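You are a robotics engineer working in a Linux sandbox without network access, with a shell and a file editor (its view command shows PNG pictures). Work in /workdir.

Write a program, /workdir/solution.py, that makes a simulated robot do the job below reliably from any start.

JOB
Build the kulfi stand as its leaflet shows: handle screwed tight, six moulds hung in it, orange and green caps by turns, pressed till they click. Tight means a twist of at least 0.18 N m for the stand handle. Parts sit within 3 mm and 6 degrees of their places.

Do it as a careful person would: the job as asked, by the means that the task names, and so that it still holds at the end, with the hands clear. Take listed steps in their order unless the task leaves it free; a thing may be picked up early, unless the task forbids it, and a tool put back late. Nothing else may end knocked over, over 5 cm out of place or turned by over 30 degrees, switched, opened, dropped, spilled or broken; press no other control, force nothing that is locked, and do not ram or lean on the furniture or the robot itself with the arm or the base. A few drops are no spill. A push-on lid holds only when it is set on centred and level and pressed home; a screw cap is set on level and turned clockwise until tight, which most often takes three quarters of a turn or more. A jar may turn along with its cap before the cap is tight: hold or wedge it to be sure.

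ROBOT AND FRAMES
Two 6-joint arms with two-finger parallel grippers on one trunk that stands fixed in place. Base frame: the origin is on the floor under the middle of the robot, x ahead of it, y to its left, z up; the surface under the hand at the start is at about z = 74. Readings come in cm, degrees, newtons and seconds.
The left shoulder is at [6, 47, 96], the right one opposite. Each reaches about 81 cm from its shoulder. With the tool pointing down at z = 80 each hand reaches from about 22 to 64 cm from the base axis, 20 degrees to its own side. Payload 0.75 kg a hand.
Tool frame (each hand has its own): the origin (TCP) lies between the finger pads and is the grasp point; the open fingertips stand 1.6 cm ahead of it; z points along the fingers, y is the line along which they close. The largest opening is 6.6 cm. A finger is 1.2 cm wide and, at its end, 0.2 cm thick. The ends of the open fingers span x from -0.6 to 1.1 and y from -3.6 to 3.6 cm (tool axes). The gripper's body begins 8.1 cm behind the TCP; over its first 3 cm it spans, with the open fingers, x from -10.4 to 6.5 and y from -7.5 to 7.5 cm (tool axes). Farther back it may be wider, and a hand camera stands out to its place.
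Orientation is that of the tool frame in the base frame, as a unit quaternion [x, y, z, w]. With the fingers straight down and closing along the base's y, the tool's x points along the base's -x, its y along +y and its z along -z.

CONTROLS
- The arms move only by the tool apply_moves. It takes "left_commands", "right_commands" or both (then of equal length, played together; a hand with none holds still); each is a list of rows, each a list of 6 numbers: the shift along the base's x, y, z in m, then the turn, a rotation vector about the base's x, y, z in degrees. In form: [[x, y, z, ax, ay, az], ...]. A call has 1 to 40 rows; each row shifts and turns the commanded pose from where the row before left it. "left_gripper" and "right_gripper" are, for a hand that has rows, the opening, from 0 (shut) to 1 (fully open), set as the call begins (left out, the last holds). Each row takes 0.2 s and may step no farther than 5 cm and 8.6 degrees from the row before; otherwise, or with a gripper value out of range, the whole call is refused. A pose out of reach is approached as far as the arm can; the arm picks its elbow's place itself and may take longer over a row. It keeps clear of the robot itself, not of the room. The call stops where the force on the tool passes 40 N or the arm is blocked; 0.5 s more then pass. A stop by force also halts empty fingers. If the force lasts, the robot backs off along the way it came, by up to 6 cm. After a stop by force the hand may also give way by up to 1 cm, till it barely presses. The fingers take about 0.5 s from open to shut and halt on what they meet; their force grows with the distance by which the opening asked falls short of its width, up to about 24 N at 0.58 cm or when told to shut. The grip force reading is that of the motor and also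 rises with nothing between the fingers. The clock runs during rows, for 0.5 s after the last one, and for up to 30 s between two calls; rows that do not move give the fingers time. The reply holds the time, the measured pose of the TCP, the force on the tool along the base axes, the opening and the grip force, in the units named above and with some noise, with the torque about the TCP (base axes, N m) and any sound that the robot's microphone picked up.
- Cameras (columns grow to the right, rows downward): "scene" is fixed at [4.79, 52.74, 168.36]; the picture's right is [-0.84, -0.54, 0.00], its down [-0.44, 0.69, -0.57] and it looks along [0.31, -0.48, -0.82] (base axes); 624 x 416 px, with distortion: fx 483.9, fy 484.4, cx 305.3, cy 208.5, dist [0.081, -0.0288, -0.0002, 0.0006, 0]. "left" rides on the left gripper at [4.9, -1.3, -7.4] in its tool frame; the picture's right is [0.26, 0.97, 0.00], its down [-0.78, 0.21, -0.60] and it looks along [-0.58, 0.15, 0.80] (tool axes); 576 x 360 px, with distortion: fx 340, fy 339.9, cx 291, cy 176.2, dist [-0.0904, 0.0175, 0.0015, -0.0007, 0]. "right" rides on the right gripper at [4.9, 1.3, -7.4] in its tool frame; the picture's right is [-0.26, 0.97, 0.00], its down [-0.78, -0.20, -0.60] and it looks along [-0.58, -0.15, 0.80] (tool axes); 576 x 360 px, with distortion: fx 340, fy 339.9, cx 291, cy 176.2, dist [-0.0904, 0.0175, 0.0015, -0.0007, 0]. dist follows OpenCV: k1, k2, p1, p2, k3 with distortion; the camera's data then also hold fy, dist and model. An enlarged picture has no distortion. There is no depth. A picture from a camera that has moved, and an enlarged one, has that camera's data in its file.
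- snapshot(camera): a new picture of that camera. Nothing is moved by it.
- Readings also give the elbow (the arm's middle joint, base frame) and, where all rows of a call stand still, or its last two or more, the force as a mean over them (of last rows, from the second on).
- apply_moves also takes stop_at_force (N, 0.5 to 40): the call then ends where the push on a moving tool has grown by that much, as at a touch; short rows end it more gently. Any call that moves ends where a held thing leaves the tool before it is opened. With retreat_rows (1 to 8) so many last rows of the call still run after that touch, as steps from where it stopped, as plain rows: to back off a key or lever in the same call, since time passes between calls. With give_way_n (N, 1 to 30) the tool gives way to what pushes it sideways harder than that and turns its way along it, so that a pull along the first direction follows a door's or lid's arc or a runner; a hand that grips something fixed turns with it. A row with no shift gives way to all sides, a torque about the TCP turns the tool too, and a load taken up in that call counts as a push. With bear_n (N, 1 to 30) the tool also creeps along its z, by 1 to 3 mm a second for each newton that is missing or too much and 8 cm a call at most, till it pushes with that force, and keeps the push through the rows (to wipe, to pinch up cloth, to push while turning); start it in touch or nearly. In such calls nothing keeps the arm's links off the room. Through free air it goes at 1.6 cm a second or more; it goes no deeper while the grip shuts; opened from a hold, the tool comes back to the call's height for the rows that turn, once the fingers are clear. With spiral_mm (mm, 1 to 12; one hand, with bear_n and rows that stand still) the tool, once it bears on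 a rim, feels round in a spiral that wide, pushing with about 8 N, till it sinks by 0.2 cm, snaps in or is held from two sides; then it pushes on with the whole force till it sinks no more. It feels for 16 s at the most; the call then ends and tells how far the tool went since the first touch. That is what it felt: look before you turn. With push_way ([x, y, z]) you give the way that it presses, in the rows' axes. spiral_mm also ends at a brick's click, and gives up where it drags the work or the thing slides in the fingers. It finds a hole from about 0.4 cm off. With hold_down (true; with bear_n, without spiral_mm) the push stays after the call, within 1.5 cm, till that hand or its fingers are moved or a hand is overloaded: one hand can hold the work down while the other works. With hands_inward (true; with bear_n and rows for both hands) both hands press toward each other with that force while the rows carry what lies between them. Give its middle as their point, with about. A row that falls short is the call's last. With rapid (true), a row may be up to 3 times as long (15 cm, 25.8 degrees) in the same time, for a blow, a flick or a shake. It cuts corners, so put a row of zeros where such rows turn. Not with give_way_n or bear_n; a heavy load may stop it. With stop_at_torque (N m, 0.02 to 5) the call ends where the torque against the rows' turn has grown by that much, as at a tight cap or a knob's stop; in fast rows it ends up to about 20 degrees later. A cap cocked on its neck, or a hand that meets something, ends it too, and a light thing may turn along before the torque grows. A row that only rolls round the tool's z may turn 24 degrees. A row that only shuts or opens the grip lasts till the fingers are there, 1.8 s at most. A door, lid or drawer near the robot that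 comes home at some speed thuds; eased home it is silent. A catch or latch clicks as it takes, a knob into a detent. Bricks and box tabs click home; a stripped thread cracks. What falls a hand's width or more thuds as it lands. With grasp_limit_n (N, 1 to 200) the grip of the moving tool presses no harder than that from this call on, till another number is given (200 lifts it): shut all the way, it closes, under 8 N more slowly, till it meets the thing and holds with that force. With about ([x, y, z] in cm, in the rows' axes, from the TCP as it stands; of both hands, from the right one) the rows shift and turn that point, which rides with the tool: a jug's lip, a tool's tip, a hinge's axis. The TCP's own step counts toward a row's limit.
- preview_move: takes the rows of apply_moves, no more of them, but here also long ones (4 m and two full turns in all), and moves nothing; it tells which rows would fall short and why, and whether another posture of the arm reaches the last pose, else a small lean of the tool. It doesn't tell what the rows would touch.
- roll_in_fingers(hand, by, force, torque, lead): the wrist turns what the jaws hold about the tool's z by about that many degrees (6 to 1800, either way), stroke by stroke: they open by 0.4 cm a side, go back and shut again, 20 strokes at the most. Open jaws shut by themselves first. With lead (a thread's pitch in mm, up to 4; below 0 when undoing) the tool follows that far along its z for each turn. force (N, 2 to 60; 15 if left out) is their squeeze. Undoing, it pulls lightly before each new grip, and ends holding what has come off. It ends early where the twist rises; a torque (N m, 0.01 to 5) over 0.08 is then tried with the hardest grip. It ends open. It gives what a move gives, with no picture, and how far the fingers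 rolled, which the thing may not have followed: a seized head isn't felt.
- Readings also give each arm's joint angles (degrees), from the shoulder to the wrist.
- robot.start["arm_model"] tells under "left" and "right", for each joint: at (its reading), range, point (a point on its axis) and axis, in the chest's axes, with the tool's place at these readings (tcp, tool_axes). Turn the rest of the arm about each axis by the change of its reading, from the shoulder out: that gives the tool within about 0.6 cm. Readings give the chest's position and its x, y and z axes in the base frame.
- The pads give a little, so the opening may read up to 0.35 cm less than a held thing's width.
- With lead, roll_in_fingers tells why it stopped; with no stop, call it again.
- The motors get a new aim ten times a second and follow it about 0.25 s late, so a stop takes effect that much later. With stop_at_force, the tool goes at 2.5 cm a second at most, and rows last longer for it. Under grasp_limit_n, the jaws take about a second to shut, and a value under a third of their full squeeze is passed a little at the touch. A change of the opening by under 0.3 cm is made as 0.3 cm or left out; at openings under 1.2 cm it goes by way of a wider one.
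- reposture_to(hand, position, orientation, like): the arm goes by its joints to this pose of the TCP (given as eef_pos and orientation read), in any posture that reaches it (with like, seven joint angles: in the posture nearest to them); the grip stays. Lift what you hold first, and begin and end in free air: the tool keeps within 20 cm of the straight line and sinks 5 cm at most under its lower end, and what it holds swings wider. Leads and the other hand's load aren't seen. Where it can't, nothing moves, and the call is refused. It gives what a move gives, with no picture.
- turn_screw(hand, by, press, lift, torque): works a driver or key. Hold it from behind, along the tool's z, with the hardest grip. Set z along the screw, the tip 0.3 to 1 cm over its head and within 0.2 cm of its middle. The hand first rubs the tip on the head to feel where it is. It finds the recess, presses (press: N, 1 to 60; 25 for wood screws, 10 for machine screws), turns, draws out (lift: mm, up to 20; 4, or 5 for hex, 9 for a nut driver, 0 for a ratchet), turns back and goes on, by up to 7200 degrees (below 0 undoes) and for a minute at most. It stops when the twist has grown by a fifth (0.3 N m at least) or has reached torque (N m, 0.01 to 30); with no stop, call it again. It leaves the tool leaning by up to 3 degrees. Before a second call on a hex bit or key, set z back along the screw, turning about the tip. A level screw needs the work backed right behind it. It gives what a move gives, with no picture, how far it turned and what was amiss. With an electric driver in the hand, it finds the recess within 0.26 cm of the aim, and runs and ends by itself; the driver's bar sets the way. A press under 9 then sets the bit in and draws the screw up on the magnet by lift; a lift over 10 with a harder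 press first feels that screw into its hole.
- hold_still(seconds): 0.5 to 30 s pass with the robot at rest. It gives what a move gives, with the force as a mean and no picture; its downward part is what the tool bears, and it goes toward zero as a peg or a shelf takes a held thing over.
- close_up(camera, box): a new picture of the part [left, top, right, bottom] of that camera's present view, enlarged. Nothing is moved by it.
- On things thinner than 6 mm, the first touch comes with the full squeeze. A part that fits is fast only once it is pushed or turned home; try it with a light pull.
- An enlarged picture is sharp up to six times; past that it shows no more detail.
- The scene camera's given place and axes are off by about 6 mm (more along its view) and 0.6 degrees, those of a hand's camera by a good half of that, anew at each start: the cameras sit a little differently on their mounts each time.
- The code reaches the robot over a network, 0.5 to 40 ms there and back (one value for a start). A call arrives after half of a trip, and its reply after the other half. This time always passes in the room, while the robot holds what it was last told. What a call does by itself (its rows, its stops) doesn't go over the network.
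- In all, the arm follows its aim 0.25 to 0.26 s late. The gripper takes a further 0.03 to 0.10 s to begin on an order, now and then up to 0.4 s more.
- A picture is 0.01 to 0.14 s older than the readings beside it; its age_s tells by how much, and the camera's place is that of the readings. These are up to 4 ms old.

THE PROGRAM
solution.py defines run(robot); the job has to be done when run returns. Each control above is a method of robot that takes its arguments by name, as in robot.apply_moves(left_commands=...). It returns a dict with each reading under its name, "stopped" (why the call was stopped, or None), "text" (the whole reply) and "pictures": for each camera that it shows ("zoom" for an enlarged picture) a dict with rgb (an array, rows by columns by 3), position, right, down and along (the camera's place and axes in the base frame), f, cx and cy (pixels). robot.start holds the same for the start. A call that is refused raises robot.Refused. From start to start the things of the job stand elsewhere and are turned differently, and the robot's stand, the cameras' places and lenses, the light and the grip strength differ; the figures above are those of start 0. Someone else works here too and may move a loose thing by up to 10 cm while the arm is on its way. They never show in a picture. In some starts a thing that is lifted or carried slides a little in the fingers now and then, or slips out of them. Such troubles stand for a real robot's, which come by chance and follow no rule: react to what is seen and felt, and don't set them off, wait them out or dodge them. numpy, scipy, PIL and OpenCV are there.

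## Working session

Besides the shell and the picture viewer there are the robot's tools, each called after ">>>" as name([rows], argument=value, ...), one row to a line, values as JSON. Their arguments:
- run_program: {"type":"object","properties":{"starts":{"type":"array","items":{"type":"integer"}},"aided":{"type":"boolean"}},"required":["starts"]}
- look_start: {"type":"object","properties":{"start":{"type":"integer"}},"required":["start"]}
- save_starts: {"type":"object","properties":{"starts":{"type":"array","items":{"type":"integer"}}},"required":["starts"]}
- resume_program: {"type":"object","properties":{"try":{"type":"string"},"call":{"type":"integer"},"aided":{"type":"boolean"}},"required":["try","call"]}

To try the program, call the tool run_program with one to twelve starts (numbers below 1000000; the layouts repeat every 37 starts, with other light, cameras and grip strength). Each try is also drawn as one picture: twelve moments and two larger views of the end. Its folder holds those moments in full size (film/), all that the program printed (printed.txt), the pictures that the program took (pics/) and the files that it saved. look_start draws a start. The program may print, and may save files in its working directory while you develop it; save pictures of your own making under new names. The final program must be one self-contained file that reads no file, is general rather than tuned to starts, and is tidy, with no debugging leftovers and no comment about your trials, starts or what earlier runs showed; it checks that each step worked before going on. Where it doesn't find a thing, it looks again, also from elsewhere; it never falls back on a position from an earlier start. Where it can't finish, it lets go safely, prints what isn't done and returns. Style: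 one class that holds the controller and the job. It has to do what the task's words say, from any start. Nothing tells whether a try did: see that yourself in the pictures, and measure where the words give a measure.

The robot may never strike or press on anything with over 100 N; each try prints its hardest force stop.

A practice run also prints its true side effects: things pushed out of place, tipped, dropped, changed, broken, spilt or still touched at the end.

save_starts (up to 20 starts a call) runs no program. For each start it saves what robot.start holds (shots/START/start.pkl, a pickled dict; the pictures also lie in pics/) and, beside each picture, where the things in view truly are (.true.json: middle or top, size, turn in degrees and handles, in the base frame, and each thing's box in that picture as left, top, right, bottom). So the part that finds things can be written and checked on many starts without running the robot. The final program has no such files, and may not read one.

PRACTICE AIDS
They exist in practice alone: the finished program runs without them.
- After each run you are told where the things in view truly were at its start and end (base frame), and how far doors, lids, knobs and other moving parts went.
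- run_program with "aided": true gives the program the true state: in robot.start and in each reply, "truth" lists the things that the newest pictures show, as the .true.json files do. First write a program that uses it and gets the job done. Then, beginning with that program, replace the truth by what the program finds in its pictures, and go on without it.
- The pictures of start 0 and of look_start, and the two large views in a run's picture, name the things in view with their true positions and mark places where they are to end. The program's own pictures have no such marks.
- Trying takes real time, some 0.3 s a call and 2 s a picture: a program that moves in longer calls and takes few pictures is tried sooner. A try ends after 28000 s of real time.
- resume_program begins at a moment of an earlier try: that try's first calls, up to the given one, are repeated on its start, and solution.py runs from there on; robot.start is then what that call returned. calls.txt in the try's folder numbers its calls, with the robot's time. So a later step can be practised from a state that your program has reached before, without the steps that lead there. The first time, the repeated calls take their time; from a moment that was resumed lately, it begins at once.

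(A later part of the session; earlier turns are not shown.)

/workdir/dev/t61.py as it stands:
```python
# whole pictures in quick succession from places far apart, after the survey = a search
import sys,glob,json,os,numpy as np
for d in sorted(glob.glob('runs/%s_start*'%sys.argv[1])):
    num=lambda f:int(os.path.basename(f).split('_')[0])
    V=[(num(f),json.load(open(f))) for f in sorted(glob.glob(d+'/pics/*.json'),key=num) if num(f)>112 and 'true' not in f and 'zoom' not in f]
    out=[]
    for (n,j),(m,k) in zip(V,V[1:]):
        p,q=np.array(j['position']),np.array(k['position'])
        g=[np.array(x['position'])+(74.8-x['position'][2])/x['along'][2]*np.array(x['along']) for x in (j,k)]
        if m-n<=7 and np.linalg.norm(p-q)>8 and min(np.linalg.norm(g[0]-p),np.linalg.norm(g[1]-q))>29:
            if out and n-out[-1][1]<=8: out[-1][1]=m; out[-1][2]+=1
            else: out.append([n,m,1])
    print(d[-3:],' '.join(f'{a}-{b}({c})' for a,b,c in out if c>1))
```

>>> run_program(starts=[165,166,167,168,169,170,171,172], aided=false)

```text
start 165: the program ran to its end; ended at 2028 s after 1802 calls; force stops 0; side effects: none; picture: runs/059_start165/film.png
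truly, at the start (base frame, cm): kulfi stand foot middle [53.0, -3.9, 79.1], turned 2.0 degrees; black sleeve middle [46.9, 30.8, 77.7], turned -140.0 degrees; holed disc middle [60.8, -34.9, 75.8], turned -90.0 degrees; kulfi mould middle [47.0, 25.0, 79.5], turned 90.0 degrees; kulfi mould middle [55.0, 25.0, 79.5], turned 90.0 degrees; kulfi mould middle [63.0, 25.0, 79.5], turned 90.0 degrees; kulfi mould middle [52.0, 8.7, 79.1], turned -85.0 degrees; kulfi mould middle [62.8, 4.3, 75.7], turned 32.0 degrees; kulfi mould middle [63.0, 17.0, 79.5], turned 90.0 degrees; stand handle middle [36.2, 19.0, 76.1], turned -4.0 degrees; orange cap middle [35.2, -24.2, 75.3], turned -106.0 degrees; green cap middle [40.1, -42.8, 75.6], turned 90.0 degrees; orange cap middle [40.1, -35.0, 75.6], turned 90.0 degrees; green cap middle [44.7, -24.6, 75.6], turned -105.0 degrees; orange cap middle [47.3, -34.9, 75.6], turned 90.0 degrees; green cap middle [47.3, -42.7, 75.6], turned 90.0 degrees
truly, at the end (base frame, cm): kulfi stand foot middle [37.1, -4.1, 79.1], turned -36.0 degrees; holed disc middle [37.1, -4.1, 82.0], turned -174.0 degrees; kulfi mould middle [34.6, -9.8, 80.1], turned -141.0 degrees; kulfi mould middle [30.9, -4.9, 80.1], turned -63.0 degrees; kulfi mould middle [33.4, 0.8, 80.1], turned 122.0 degrees; kulfi mould middle [40.8, -9.1, 80.1], turned -34.0 degrees; kulfi mould middle [39.6, 1.5, 80.1], turned 104.0 degrees; kulfi mould middle [43.3, -3.4, 80.1], turned 12.0 degrees; stand handle middle [37.1, -4.1, 87.2], turned 8.0 degrees; orange cap middle [30.9, -4.9, 84.0], turned -94.0 degrees; green cap middle [33.4, 0.8, 84.0], turned -158.0 degrees; orange cap middle [39.6, 1.5, 84.0], turned 126.0 degrees; green cap middle [43.3, -3.4,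 84.0], turned -136.0 degrees; orange cap middle [40.8, -9.1, 84.0], turned 74.0 degrees; green cap middle [34.6, -9.8, 84.0], turned 157.0 degrees; red tiffin tin middle [37.9, 50.2, 76.3], turned -90.0 degrees
The kulfi stand is built.

start 166: the program ran to its end; ended at 1209 s after 1070 calls; force stops 0; side effects: none; picture: runs/059_start166/film.png
truly, at the start (base frame, cm): kulfi stand foot middle [49.2, -7.6, 79.1], turned 178.0 degrees; black sleeve middle [37.0, 10.3, 77.7], turned -74.0 degrees; holed disc middle [59.1, -34.9, 75.8], turned -91.0 degrees; kulfi mould middle [46.5, 23.2, 79.5], turned 88.0 degrees; kulfi mould middle [54.5, 22.9, 79.5], turned 88.0 degrees; kulfi mould middle [62.5, 22.5, 79.5], turned 88.0 degrees; kulfi mould middle [46.2, 15.2, 79.5], turned 88.0 degrees; kulfi mould middle [49.0, 8.3, 79.1], turned 137.0 degrees; kulfi mould middle [56.6, 7.2, 79.1], turned 13.0 degrees; stand handle middle [39.4, 18.9, 76.1], turned 89.0 degrees; orange cap middle [33.5, -24.5, 75.3], turned -32.0 degrees; green cap middle [37.8, -45.1, 75.6], turned 92.0 degrees; orange cap middle [38.4, -34.6, 75.6], turned 89.0 degrees; green cap middle [47.2, -21.0, 75.3], turned 176.0 degrees; orange cap middle [45.6, -34.7, 75.6], turned 89.0 degrees; green cap middle [45.4, -42.5, 75.6], turned 89.0 degrees
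truly, at the end (base frame, cm): kulfi stand foot middle [38.8, -4.3, 79.1], turned 175.0 degrees; holed disc middle [38.8, -4.2, 82.0], turned -48.0 degrees; kulfi mould middle [37.0, -10.1, 80.1], turned 172.0 degrees; kulfi mould middle [40.9, 1.7, 80.1], turned 176.0 degrees; kulfi mould middle [32.8, -5.5, 80.1], turned 69.0 degrees; kulfi mould middle [34.7, 0.4, 80.1], turned 41.0 degrees; kulfi mould middle [43.0, -8.8, 80.1], turned -160.0 degrees; kulfi mould middle [44.9, -3.0, 80.1], turned -60.0 degrees; stand handle middle [38.8, -4.3, 87.2], turned 31.0 degrees; orange cap middle [37.0, -10.1, 84.0], turned -144.0 degrees; green cap middle [40.9, 1.7, 84.0], turned 101.0 degrees; orange cap middle [44.9, -3.0, 84.0], turned 38.0 degrees; green cap middle [43.0, -8.8, 84.0], turned -143.0 degrees; orange cap middle [34.7, 0.4, 84.0], turned -151.0 degrees; green cap middle [32.8, -5.5, 84.0], turned 98.0 degrees; red tiffin tin middle [37.9, 50.2, 76.3], turned -90.0 degrees
The kulfi stand is built.

start 167: the program ran to its end; ended at 1630 s after 1347 calls; force stops 0; side effects: none; picture: runs/059_start167/film.png
truly, at the start (base frame, cm): kulfi stand foot middle [60.9, -10.5, 79.1], turned -3.0 degrees; black sleeve middle [41.8, 6.7, 75.0], turned 115.0 degrees; holed disc middle [68.0, -35.0, 75.8], turned -90.0 degrees; kulfi mould middle [58.0, 24.3, 79.5], turned 90.0 degrees; kulfi mould middle [64.7, 34.7, 76.1], turned -1.0 degrees; kulfi mould middle [74.0, 24.4, 79.5], turned 90.0 degrees; kulfi mould middle [61.7, 4.4, 76.0], turned 175.0 degrees; kulfi mould middle [66.0, 16.4, 79.5], turned 90.0 degrees; kulfi mould middle [74.0, 16.4, 79.5], turned 90.0 degrees; stand handle middle [48.6, 9.2, 75.7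], turned -87.0 degrees; orange cap middle [47.4, -21.3, 75.3], turned -81.0 degrees; green cap middle [43.5, -46.6, 75.3], turned 94.0 degrees; orange cap middle [47.3, -35.0, 75.6], turned 90.0 degrees; green cap middle [54.5, -27.2, 75.6], turned 90.0 degrees; orange cap middle [54.5, -35.0, 75.6], turned 90.0 degrees; green cap middle [54.8, -45.6, 75.6], turned -17.0 degrees
truly, at the end (base frame, cm): kulfi stand foot middle [48.8, -13.5, 79.1], turned 1.0 degrees; holed disc middle [48.8, -13.5, 82.0], turned -63.0 degrees; kulfi mould middle [51.7, -19.0, 80.1], turned -34.0 degrees; kulfi mould middle [52.1, -8.3, 80.1], turned 177.0 degrees; kulfi mould middle [45.5, -18.7, 80.1], turned 137.0 degrees; kulfi mould middle [46.0, -7.9, 80.1], turned 105.0 degrees; kulfi mould middle [42.6, -13.2, 80.1], turned 56.0 degrees; kulfi mould middle [54.9, -13.9, 80.1], turned 82.0 degrees; stand handle middle [48.8, -13.5, 87.2], turned -98.0 degrees; orange cap middle [46.0, -7.9, 84.0], turned -30.0 degrees; green cap middle [52.1, -8.3, 84.0], turned -90.0 degrees; orange cap middle [54.9, -13.9, 84.0], turned -103.0 degrees; green cap middle [51.7, -19.0, 84.0], turned 50.0 degrees; orange cap middle [45.5, -18.7, 84.0], turned -6.0 degrees; green cap middle [42.6, -13.2, 84.0], turned -157.0 degrees
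The kulfi stand is built.

start 168: the program ran to its end; ended at 1202 s after 1048 calls; force stops 0; side effects: none; picture: runs/059_start168/film.png
truly, at the start (base frame, cm): kulfi stand foot middle [44.2, -4.3, 79.1], turned 55.0 degrees; holed disc middle [47.7, -35.5, 75.8], turned -1.0 degrees; kulfi mould middle [37.0, 30.0, 79.5], turned 90.0 degrees; kulfi mould middle [45.0, 30.0, 79.5], turned 90.0 degrees; kulfi mould middle [61.7, 26.0, 75.7], turned -116.0 degrees; kulfi mould middle [37.0, 22.0, 79.5], turned 90.0 degrees; kulfi mould middle [45.2, 15.2, 79.1], turned 26.0 degrees; kulfi mould middle [56.8, 14.6, 79.1], turned -149.0 degrees; stand handle middle [29.3, 14.6, 75.7], turned -101.0 degrees; orange cap middle [27.3, -22.2, 75.6], turned 90.0 degrees; green cap middle [27.3, -37.8, 75.6], turned 90.0 degrees; orange cap middle [27.3, -30.0, 75.6], turned 90.0 degrees; green cap middle [34.5, -22.2, 75.6], turned 90.0 degrees; orange cap middle [34.5, -30.0, 75.6], turned 90.0 degrees; green cap middle [34.5, -37.8, 75.6], turned 90.0 degrees; cap board middle [40.5, -30.0, 74.4], turned -90.0 degrees
truly, at the end (base frame, cm): kulfi stand foot middle [29.3, -1.7, 79.1], turned 2.0 degrees; holed disc middle [29.3, -1.7, 82.0], turned 39.0 degrees; kulfi mould middle [23.6, 0.4, 80.1], turned -88.0 degrees; kulfi mould middle [35.2, -3.8, 80.1], turned 129.0 degrees; kulfi mould middle [30.4, -7.8, 80.1], turned 25.0 degrees; kulfi mould middle [24.6, -5.7, 80.1], turned -31.0 degrees; kulfi mould middle [28.3, 4.4, 80.1], turned -13.0 degrees; kulfi mould middle [34.1, 2.2, 80.1], turned 114.0 degrees; stand handle middle [29.3, -1.7, 87.2], turned 62.0 degrees; orange cap middle [34.1, 2.2, 84.0], turned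 -40.0 degrees; green cap middle [24.6, -5.7, 84.0], turned 98.0 degrees; orange cap middle [30.4, -7.8, 84.0], turned 59.0 degrees; green cap middle [35.2, -3.8, 84.0], turned -12.0 degrees; orange cap middle [23.6, 0.4, 84.0], turned -130.0 degrees; green cap middle [28.3, 4.4, 84.0], turned -179.0 degrees; red tiffin tin middle [27.9, 55.2, 76.3], turned -90.0 degrees
The kulfi stand is built.

start 169: the program ran to its end; ended at 1783 s after 1517 calls; force stops 0; side effects: none; picture: runs/059_start169/film.png
truly, at the start (base frame, cm): kulfi stand foot middle [50.5, -0.3, 79.1], turned -53.0 degrees; black sleeve middle [39.3, 32.7, 77.7], turned -76.0 degrees; holed disc middle [64.0, -34.6, 75.8], turned -165.0 degrees; kulfi mould middle [51.1, 40.3, 76.0], turned 177.0 degrees; kulfi mould middle [57.3, 40.0, 78.3], turned -165.0 degrees; kulfi mould middle [68.4, 36.2, 79.1], turned -70.0 degrees; kulfi mould middle [52.0, 22.0, 79.5], turned 90.0 degrees; kulfi mould middle [60.0, 22.0, 79.5], turned 90.0 degrees; kulfi mould middle [68.0, 22.0, 79.5], turned 90.0 degrees; stand handle middle [40.4, 18.8, 76.1], turned 75.0 degrees; orange cap middle [39.5, -23.5, 75.6], turned -96.0 degrees; green cap middle [42.1, -37.8, 75.6], turned 90.0 degrees; orange cap middle [39.0, -30.5, 75.6], turned 84.0 degrees; green cap middle [50.5, -16.2, 75.3], turned 48.0 degrees; orange cap middle [49.2, -29.9, 75.6], turned 90.0 degrees; green cap middle [49.3, -37.7, 75.6], turned 90.0 degrees
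truly, at the end (base frame, cm): kulfi stand foot middle [43.7, -6.8, 79.1], turned -66.0 degrees; holed disc middle [43.8, -6.8, 82.0], turned -146.0 degrees; kulfi mould middle [43.4, -0.6, 80.1], turned 99.0 degrees; kulfi mould middle [38.1, -4.1, 80.1], turned 173.0 degrees; kulfi mould middle [44.2, -12.9, 80.1], turned -5.0 degrees; kulfi mould middle [49.4, -9.4, 80.1], turned 77.0 degrees; kulfi mould middle [38.6, -10.3, 80.1], turned 102.0 degrees; kulfi mould middle [48.9, -3.2, 80.1], turned 10.0 degrees; stand handle middle [43.7, -6.8, 87.2], turned 60.0 degrees; orange cap middle [48.9, -3.2, 84.0], turned 152.0 degrees; green cap middle [49.4, -9.4, 84.0], turned 14.0 degrees; orange cap middle [38.1, -4.1, 84.0], turned 172.0 degrees; green cap middle [43.4, -0.6, 84.0], turned 47.0 degrees; orange cap middle [44.2, -12.9, 84.0], turned 164.0 degrees; green cap middle [38.6, -10.3, 84.0], turned 171.0 degrees; red tiffin tin middle [42.9, 55.2, 76.3], turned -90.0 degrees
The kulfi stand is built.

start 170: the program ran to its end; ended at 1200 s after 1059 calls; force stops 0; side effects: none; picture: runs/059_start170/film.png
truly, at the start (base frame, cm): kulfi stand foot middle [51.0, -0.5, 79.1], turned 21.0 degrees; black sleeve middle [44.5, 42.3, 77.7], turned -26.0 degrees; holed disc middle [54.5, -25.3, 75.8], turned -89.0 degrees; kulfi mould middle [42.0, 35.0, 79.5], turned 90.0 degrees; kulfi mould middle [50.0, 35.0, 79.5], turned 90.0 degrees; kulfi mould middle [58.0, 35.0, 79.5], turned 90.0 degrees; kulfi mould middle [42.0, 27.0, 79.5], turned 90.0 degrees; kulfi mould middle [43.8, 17.5, 78.3], turned 102.0 degrees; kulfi mould middle [57.8, 20.3, 79.1], turned -39.0 degrees; stand handle middle [27.2, 30.6, 75.7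], turned -130.0 degrees; orange cap middle [29.0, -17.3, 75.4], turned -34.0 degrees; green cap middle [30.6, -32.7, 75.6], turned 75.0 degrees; orange cap middle [29.2, -25.2, 75.4], turned -86.0 degrees; green cap middle [40.8, -17.8, 75.6], turned 91.0 degrees; orange cap middle [41.0, -25.6, 75.6], turned 91.0 degrees; green cap middle [38.1, -34.7, 75.6], turned -161.0 degrees
truly, at the end (base frame, cm): kulfi stand foot middle [33.5, 0.3, 79.1], turned 26.0 degrees; holed disc middle [33.5, 0.3, 82.0], turned -47.0 degrees; kulfi mould middle [31.7, -5.6, 80.1], turned -67.0 degrees; kulfi mould middle [37.8, -4.2, 80.1], turned 19.0 degrees; kulfi mould middle [39.6, 1.7, 80.1], turned 156.0 degrees; kulfi mould middle [27.4, -1.1, 80.1], turned -12.0 degrees; kulfi mould middle [29.3, 4.8, 80.1], turned 89.0 degrees; kulfi mould middle [35.4, 6.2, 80.1], turned 106.0 degrees; stand handle middle [33.5, 0.3, 87.2], turned 44.0 degrees; orange cap middle [39.6, 1.7, 84.0], turned -96.0 degrees; green cap middle [27.4, -1.1, 84.0], turned 87.0 degrees; orange cap middle [31.7, -5.6, 84.0], turned 159.0 degrees; green cap middle [37.8, -4.2, 84.0], turned 8.0 degrees; orange cap middle [29.3, 4.8, 84.0], turned -159.0 degrees; green cap middle [35.4, 6.2, 84.0], turned -100.0 degrees; tiffin lid middle [38.0, 49.8, 75.4], turned 90.0 degrees
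The kulfi stand is built.

start 171: the program ran to its end; ended at 1312 s after 1162 calls; force stops 0; side effects: none; picture: runs/059_start171/film.png
truly, at the start (base frame, cm): kulfi stand foot middle [48.4, -7.6, 79.1], turned 15.0 degrees; black sleeve middle [39.2, 17.0, 77.7], turned 156.0 degrees; holed disc middle [58.9, -33.1, 75.8], turned -86.0 degrees; kulfi mould middle [47.0, 25.0, 79.5], turned 90.0 degrees; kulfi mould middle [55.0, 25.0, 79.5], turned 90.0 degrees; kulfi mould middle [63.0, 25.0, 79.5], turned 90.0 degrees; kulfi mould middle [48.7, 7.1, 78.3], turned -46.0 degrees; kulfi mould middle [55.0, 17.0, 79.5], turned 90.0 degrees; kulfi mould middle [58.8, 7.4, 78.3], turned 118.0 degrees; stand handle middle [33.3, 9.9, 75.8], turned 180.0 degrees; orange cap middle [34.7, -23.4, 75.5], turned 139.0 degrees; green cap middle [33.9, -42.8, 75.4], turned -153.0 degrees; orange cap middle [38.3, -34.4, 75.6], turned 94.0 degrees; green cap middle [44.9, -24.3, 75.6], turned -94.0 degrees; orange cap middle [45.5, -33.9, 75.6], turned 94.0 degrees; green cap middle [44.1, -40.7, 75.6], turned 14.0 degrees
truly, at the end (base frame, cm): kulfi stand foot middle [38.7, -4.4, 79.1], turned 11.0 degrees; holed disc middle [38.7, -4.4, 82.0], turned -61.0 degrees; kulfi mould middle [35.5, -9.8, 80.1], turned -137.0 degrees; kulfi mould middle [44.9, -4.6, 80.1], turned 97.0 degrees; kulfi mould middle [32.5, -4.3, 80.1], turned 66.0 degrees; kulfi mould middle [41.7, -9.8, 80.1], turned 55.0 degrees; kulfi mould middle [35.8, 1.0, 80.1], turned 61.0 degrees; kulfi mould middle [41.9, 0.8, 80.1], turned 8.0 degrees; stand handle middle [38.7, -4.4, 87.2], turned 63.0 degrees; orange cap middle [44.9, -4.6, 84.0], turned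 99.0 degrees; green cap middle [41.9, 0.8, 84.0], turned 3.0 degrees; orange cap middle [35.8, 1.0, 84.0], turned -154.0 degrees; green cap middle [41.7, -9.8, 84.0], turned -162.0 degrees; orange cap middle [35.5, -9.8, 84.0], turned 169.0 degrees; green cap middle [32.5, -4.3, 84.0], turned 66.0 degrees; tiffin lid middle [43.0, 39.8, 75.4], turned 90.0 degrees
The kulfi stand is built.

start 172: the program ran to its end; ended at 1480 s after 1216 calls; force stops 0; side effects: none; picture: runs/059_start172/film.png
truly, at the start (base frame, cm): kulfi stand foot middle [55.3, -2.5, 79.1], turned -66.0 degrees; black sleeve middle [58.7, 14.6, 77.7], turned -172.0 degrees; holed disc middle [60.0, -23.9, 75.8], turned 178.0 degrees; kulfi mould middle [47.0, 30.0, 79.5], turned 90.0 degrees; kulfi mould middle [55.0, 30.0, 79.5], turned 90.0 degrees; kulfi mould middle [63.0, 30.0, 79.5], turned 90.0 degrees; kulfi mould middle [49.3, 12.5, 78.3], turned -25.0 degrees; kulfi mould middle [55.0, 22.0, 79.5], turned 90.0 degrees; kulfi mould middle [68.4, 12.3, 78.3], turned 113.0 degrees; stand handle middle [40.8, 25.0, 76.1], turned -26.0 degrees; orange cap middle [32.9, -22.6, 75.4], turned -56.0 degrees; green cap middle [34.6, -41.4, 75.3], turned 124.0 degrees; orange cap middle [34.4, -31.6, 75.6], turned -2.0 degrees; green cap middle [45.7, -17.4, 75.6], turned 106.0 degrees; orange cap middle [45.1, -29.4, 75.6], turned 92.0 degrees; green cap middle [45.3, -37.2, 75.6], turned 92.0 degrees
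truly, at the end (base frame, cm): kulfi stand foot middle [38.8, -4.3, 79.1], turned -65.0 degrees; holed disc middle [38.8, -4.2, 82.0], turned -149.0 degrees; kulfi mould middle [33.4, -7.5, 80.1], turned -101.0 degrees; kulfi mould middle [44.3, -7.2, 80.1], turned 84.0 degrees; kulfi mould middle [44.2, -1.0, 80.1], turned 14.0 degrees; kulfi mould middle [39.0, -10.5, 80.1], turned 53.0 degrees; kulfi mould middle [33.4, -1.3, 80.1], turned 44.0 degrees; kulfi mould middle [38.6, 2.0, 80.1], turned 73.0 degrees; stand handle middle [38.8, -4.3, 87.2], turned 66.0 degrees; orange cap middle [38.6, 2.0, 84.0], turned -166.0 degrees; green cap middle [39.0, -10.5, 84.0], turned -7.0 degrees; orange cap middle [33.4, -7.5, 84.0], turned 24.0 degrees; green cap middle [44.2, -1.0, 84.0], turned 49.0 degrees; orange cap middle [44.3, -7.2, 84.0], turned 33.0 degrees; green cap middle [33.4, -1.3, 84.0], turned 78.0 degrees; red tiffin tin middle [37.9, 55.2, 76.3], turned -90.0 degrees
The kulfi stand is built.
```

```bash
cd /workdir; cmp solution.py tmp/solution_059.py && cmp solution.py runs/059_start165/solution.py && echo same; sed -i "s/^import glob,json,os,numpy as np/import sys,glob,json,os,numpy as np/; s/sorted(glob.glob('runs\/057_start\*')+glob.glob('runs\/058_start\*'))/sorted(glob.glob('runs\/%s_start*'%sys.argv[1]))/; s/for a,b,c in out))/for a,b,c in out if c>1))/" dev/t61.py; for d in runs/059_*; do echo $d $(ls $d/pics/*.png 2>/dev/null | wc -l) $(cat $d/printed.txt); done; python3 dev/t61.py 059
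```

```text
same
runs/059_start165 283 The kulfi stand is built.
runs/059_start166 188 The kulfi stand is built.
runs/059_start167 241 The kulfi stand is built.
runs/059_start168 178 The kulfi stand is built.
runs/059_start169 264 The kulfi stand is built.
runs/059_start170 179 The kulfi stand is built.
runs/059_start171 208 The kulfi stand is built.
runs/059_start172 229 The kulfi stand is built.
165 142-150(2)
166 
167 150-170(5)
168 
169 961-979(5)
170 139-149(2)
171 
172 150-171(5) 201-211(3) 223-233(3) 269-292(7)
```

```bash
cd /workdir && W=256 ./m 059 167 113 190 && cp tmp/a.png tmp/v1.png; W=256 ./m 059 169 915 1010 && cp tmp/a.png tmp/v2.png; W=256 ./m 059 172 113 330 2 && cp tmp/a.png tmp/v3.png; W=192 ./m 059 165 200 1800 3 && cp tmp/a.png tmp/vb.png; python3 -c "
import cv2,numpy as np
f=lambda *a:np.vstack([np.vstack([cv2.imread(f'tmp/v{i}.png'),np.full((12,1536,3),255,np.uint8)]) for i in a])
cv2.imwrite('tmp/va.png',f(1,2,3))"
```

```text
21
19
30
76
```

View /workdir/tmp/va.png

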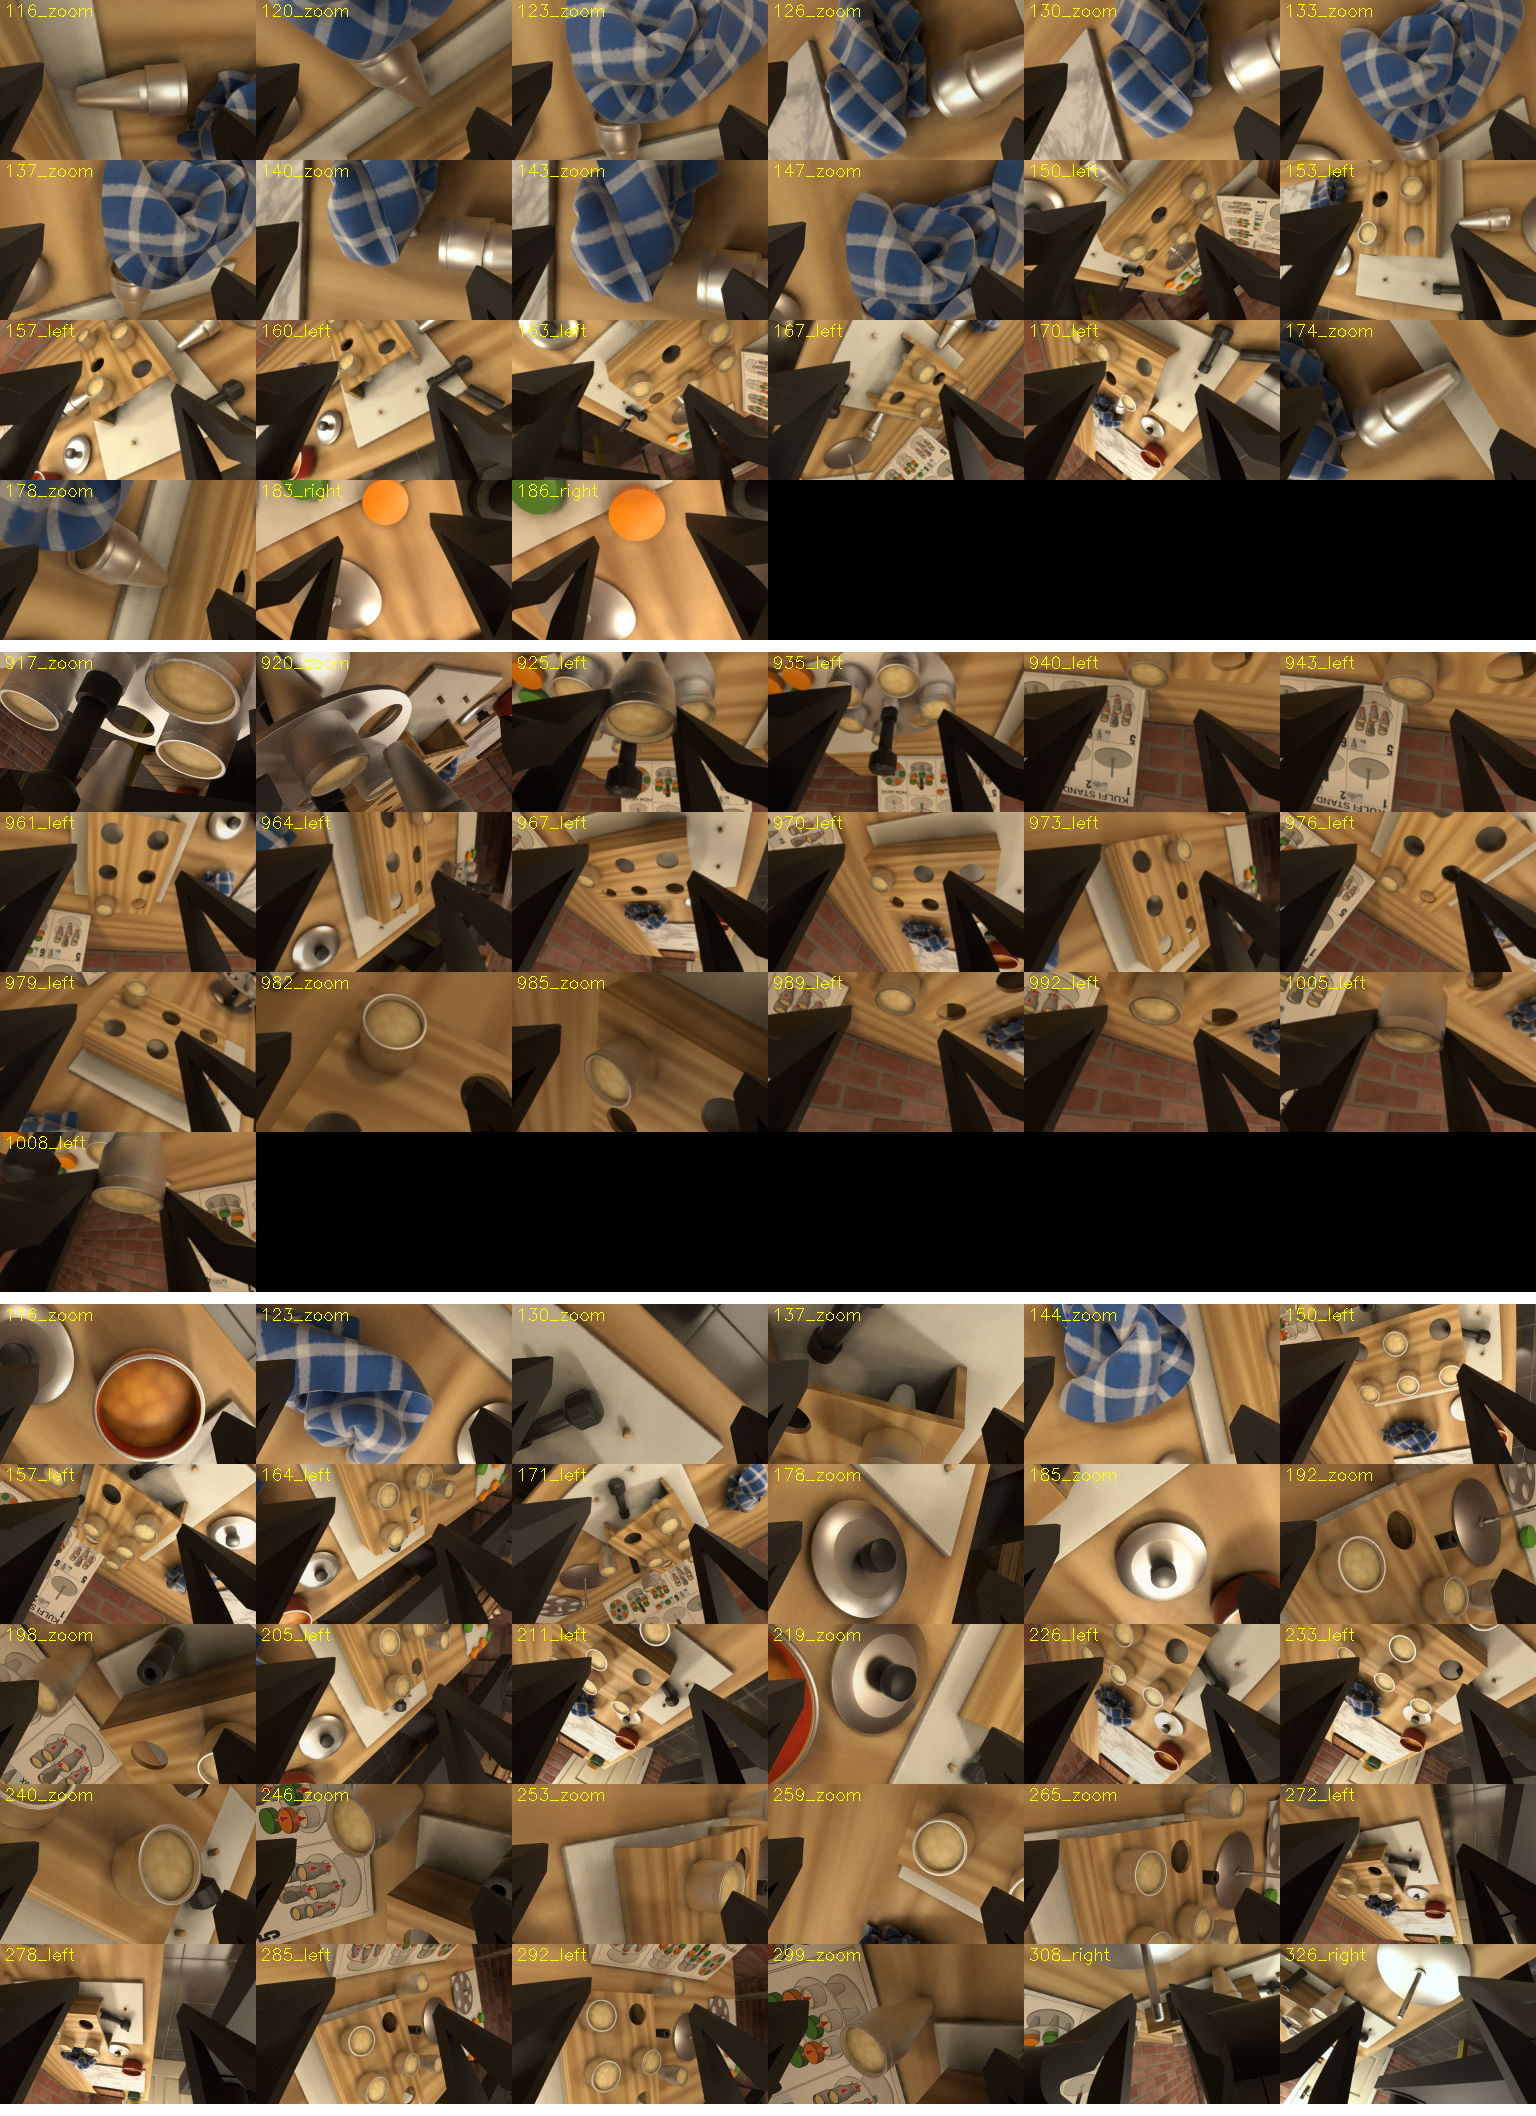

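View /workdir/tmp/vb.png

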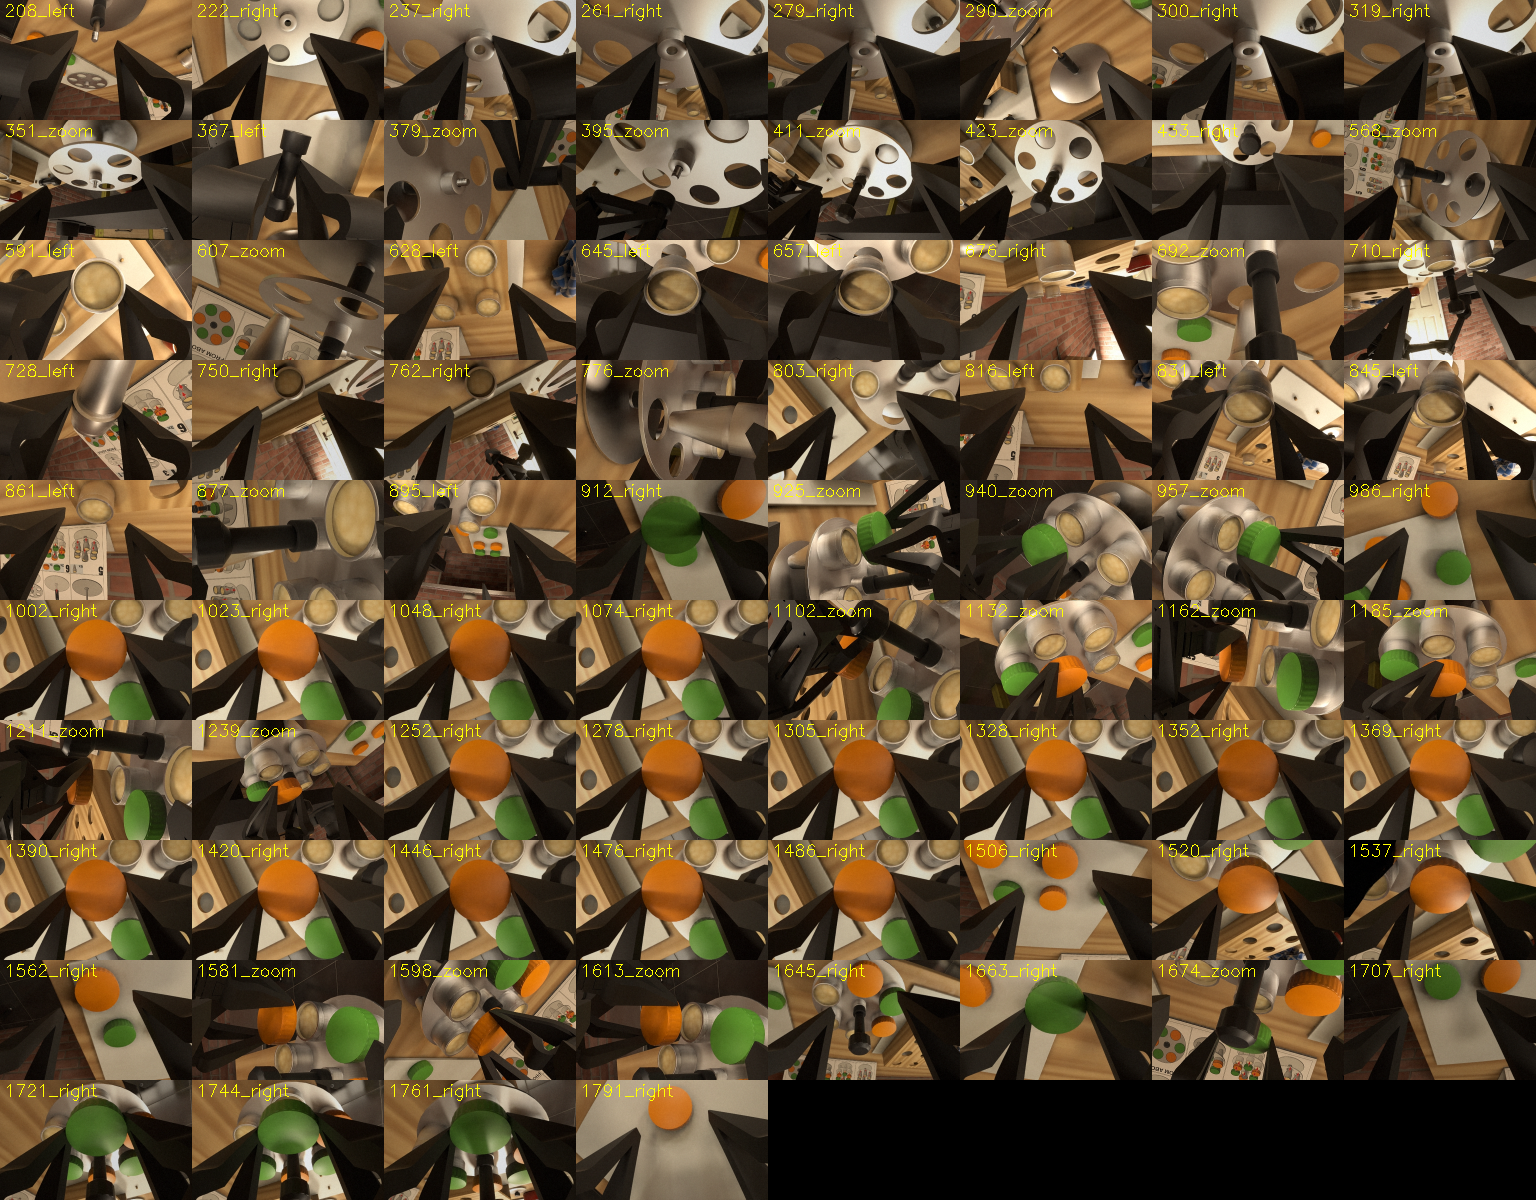

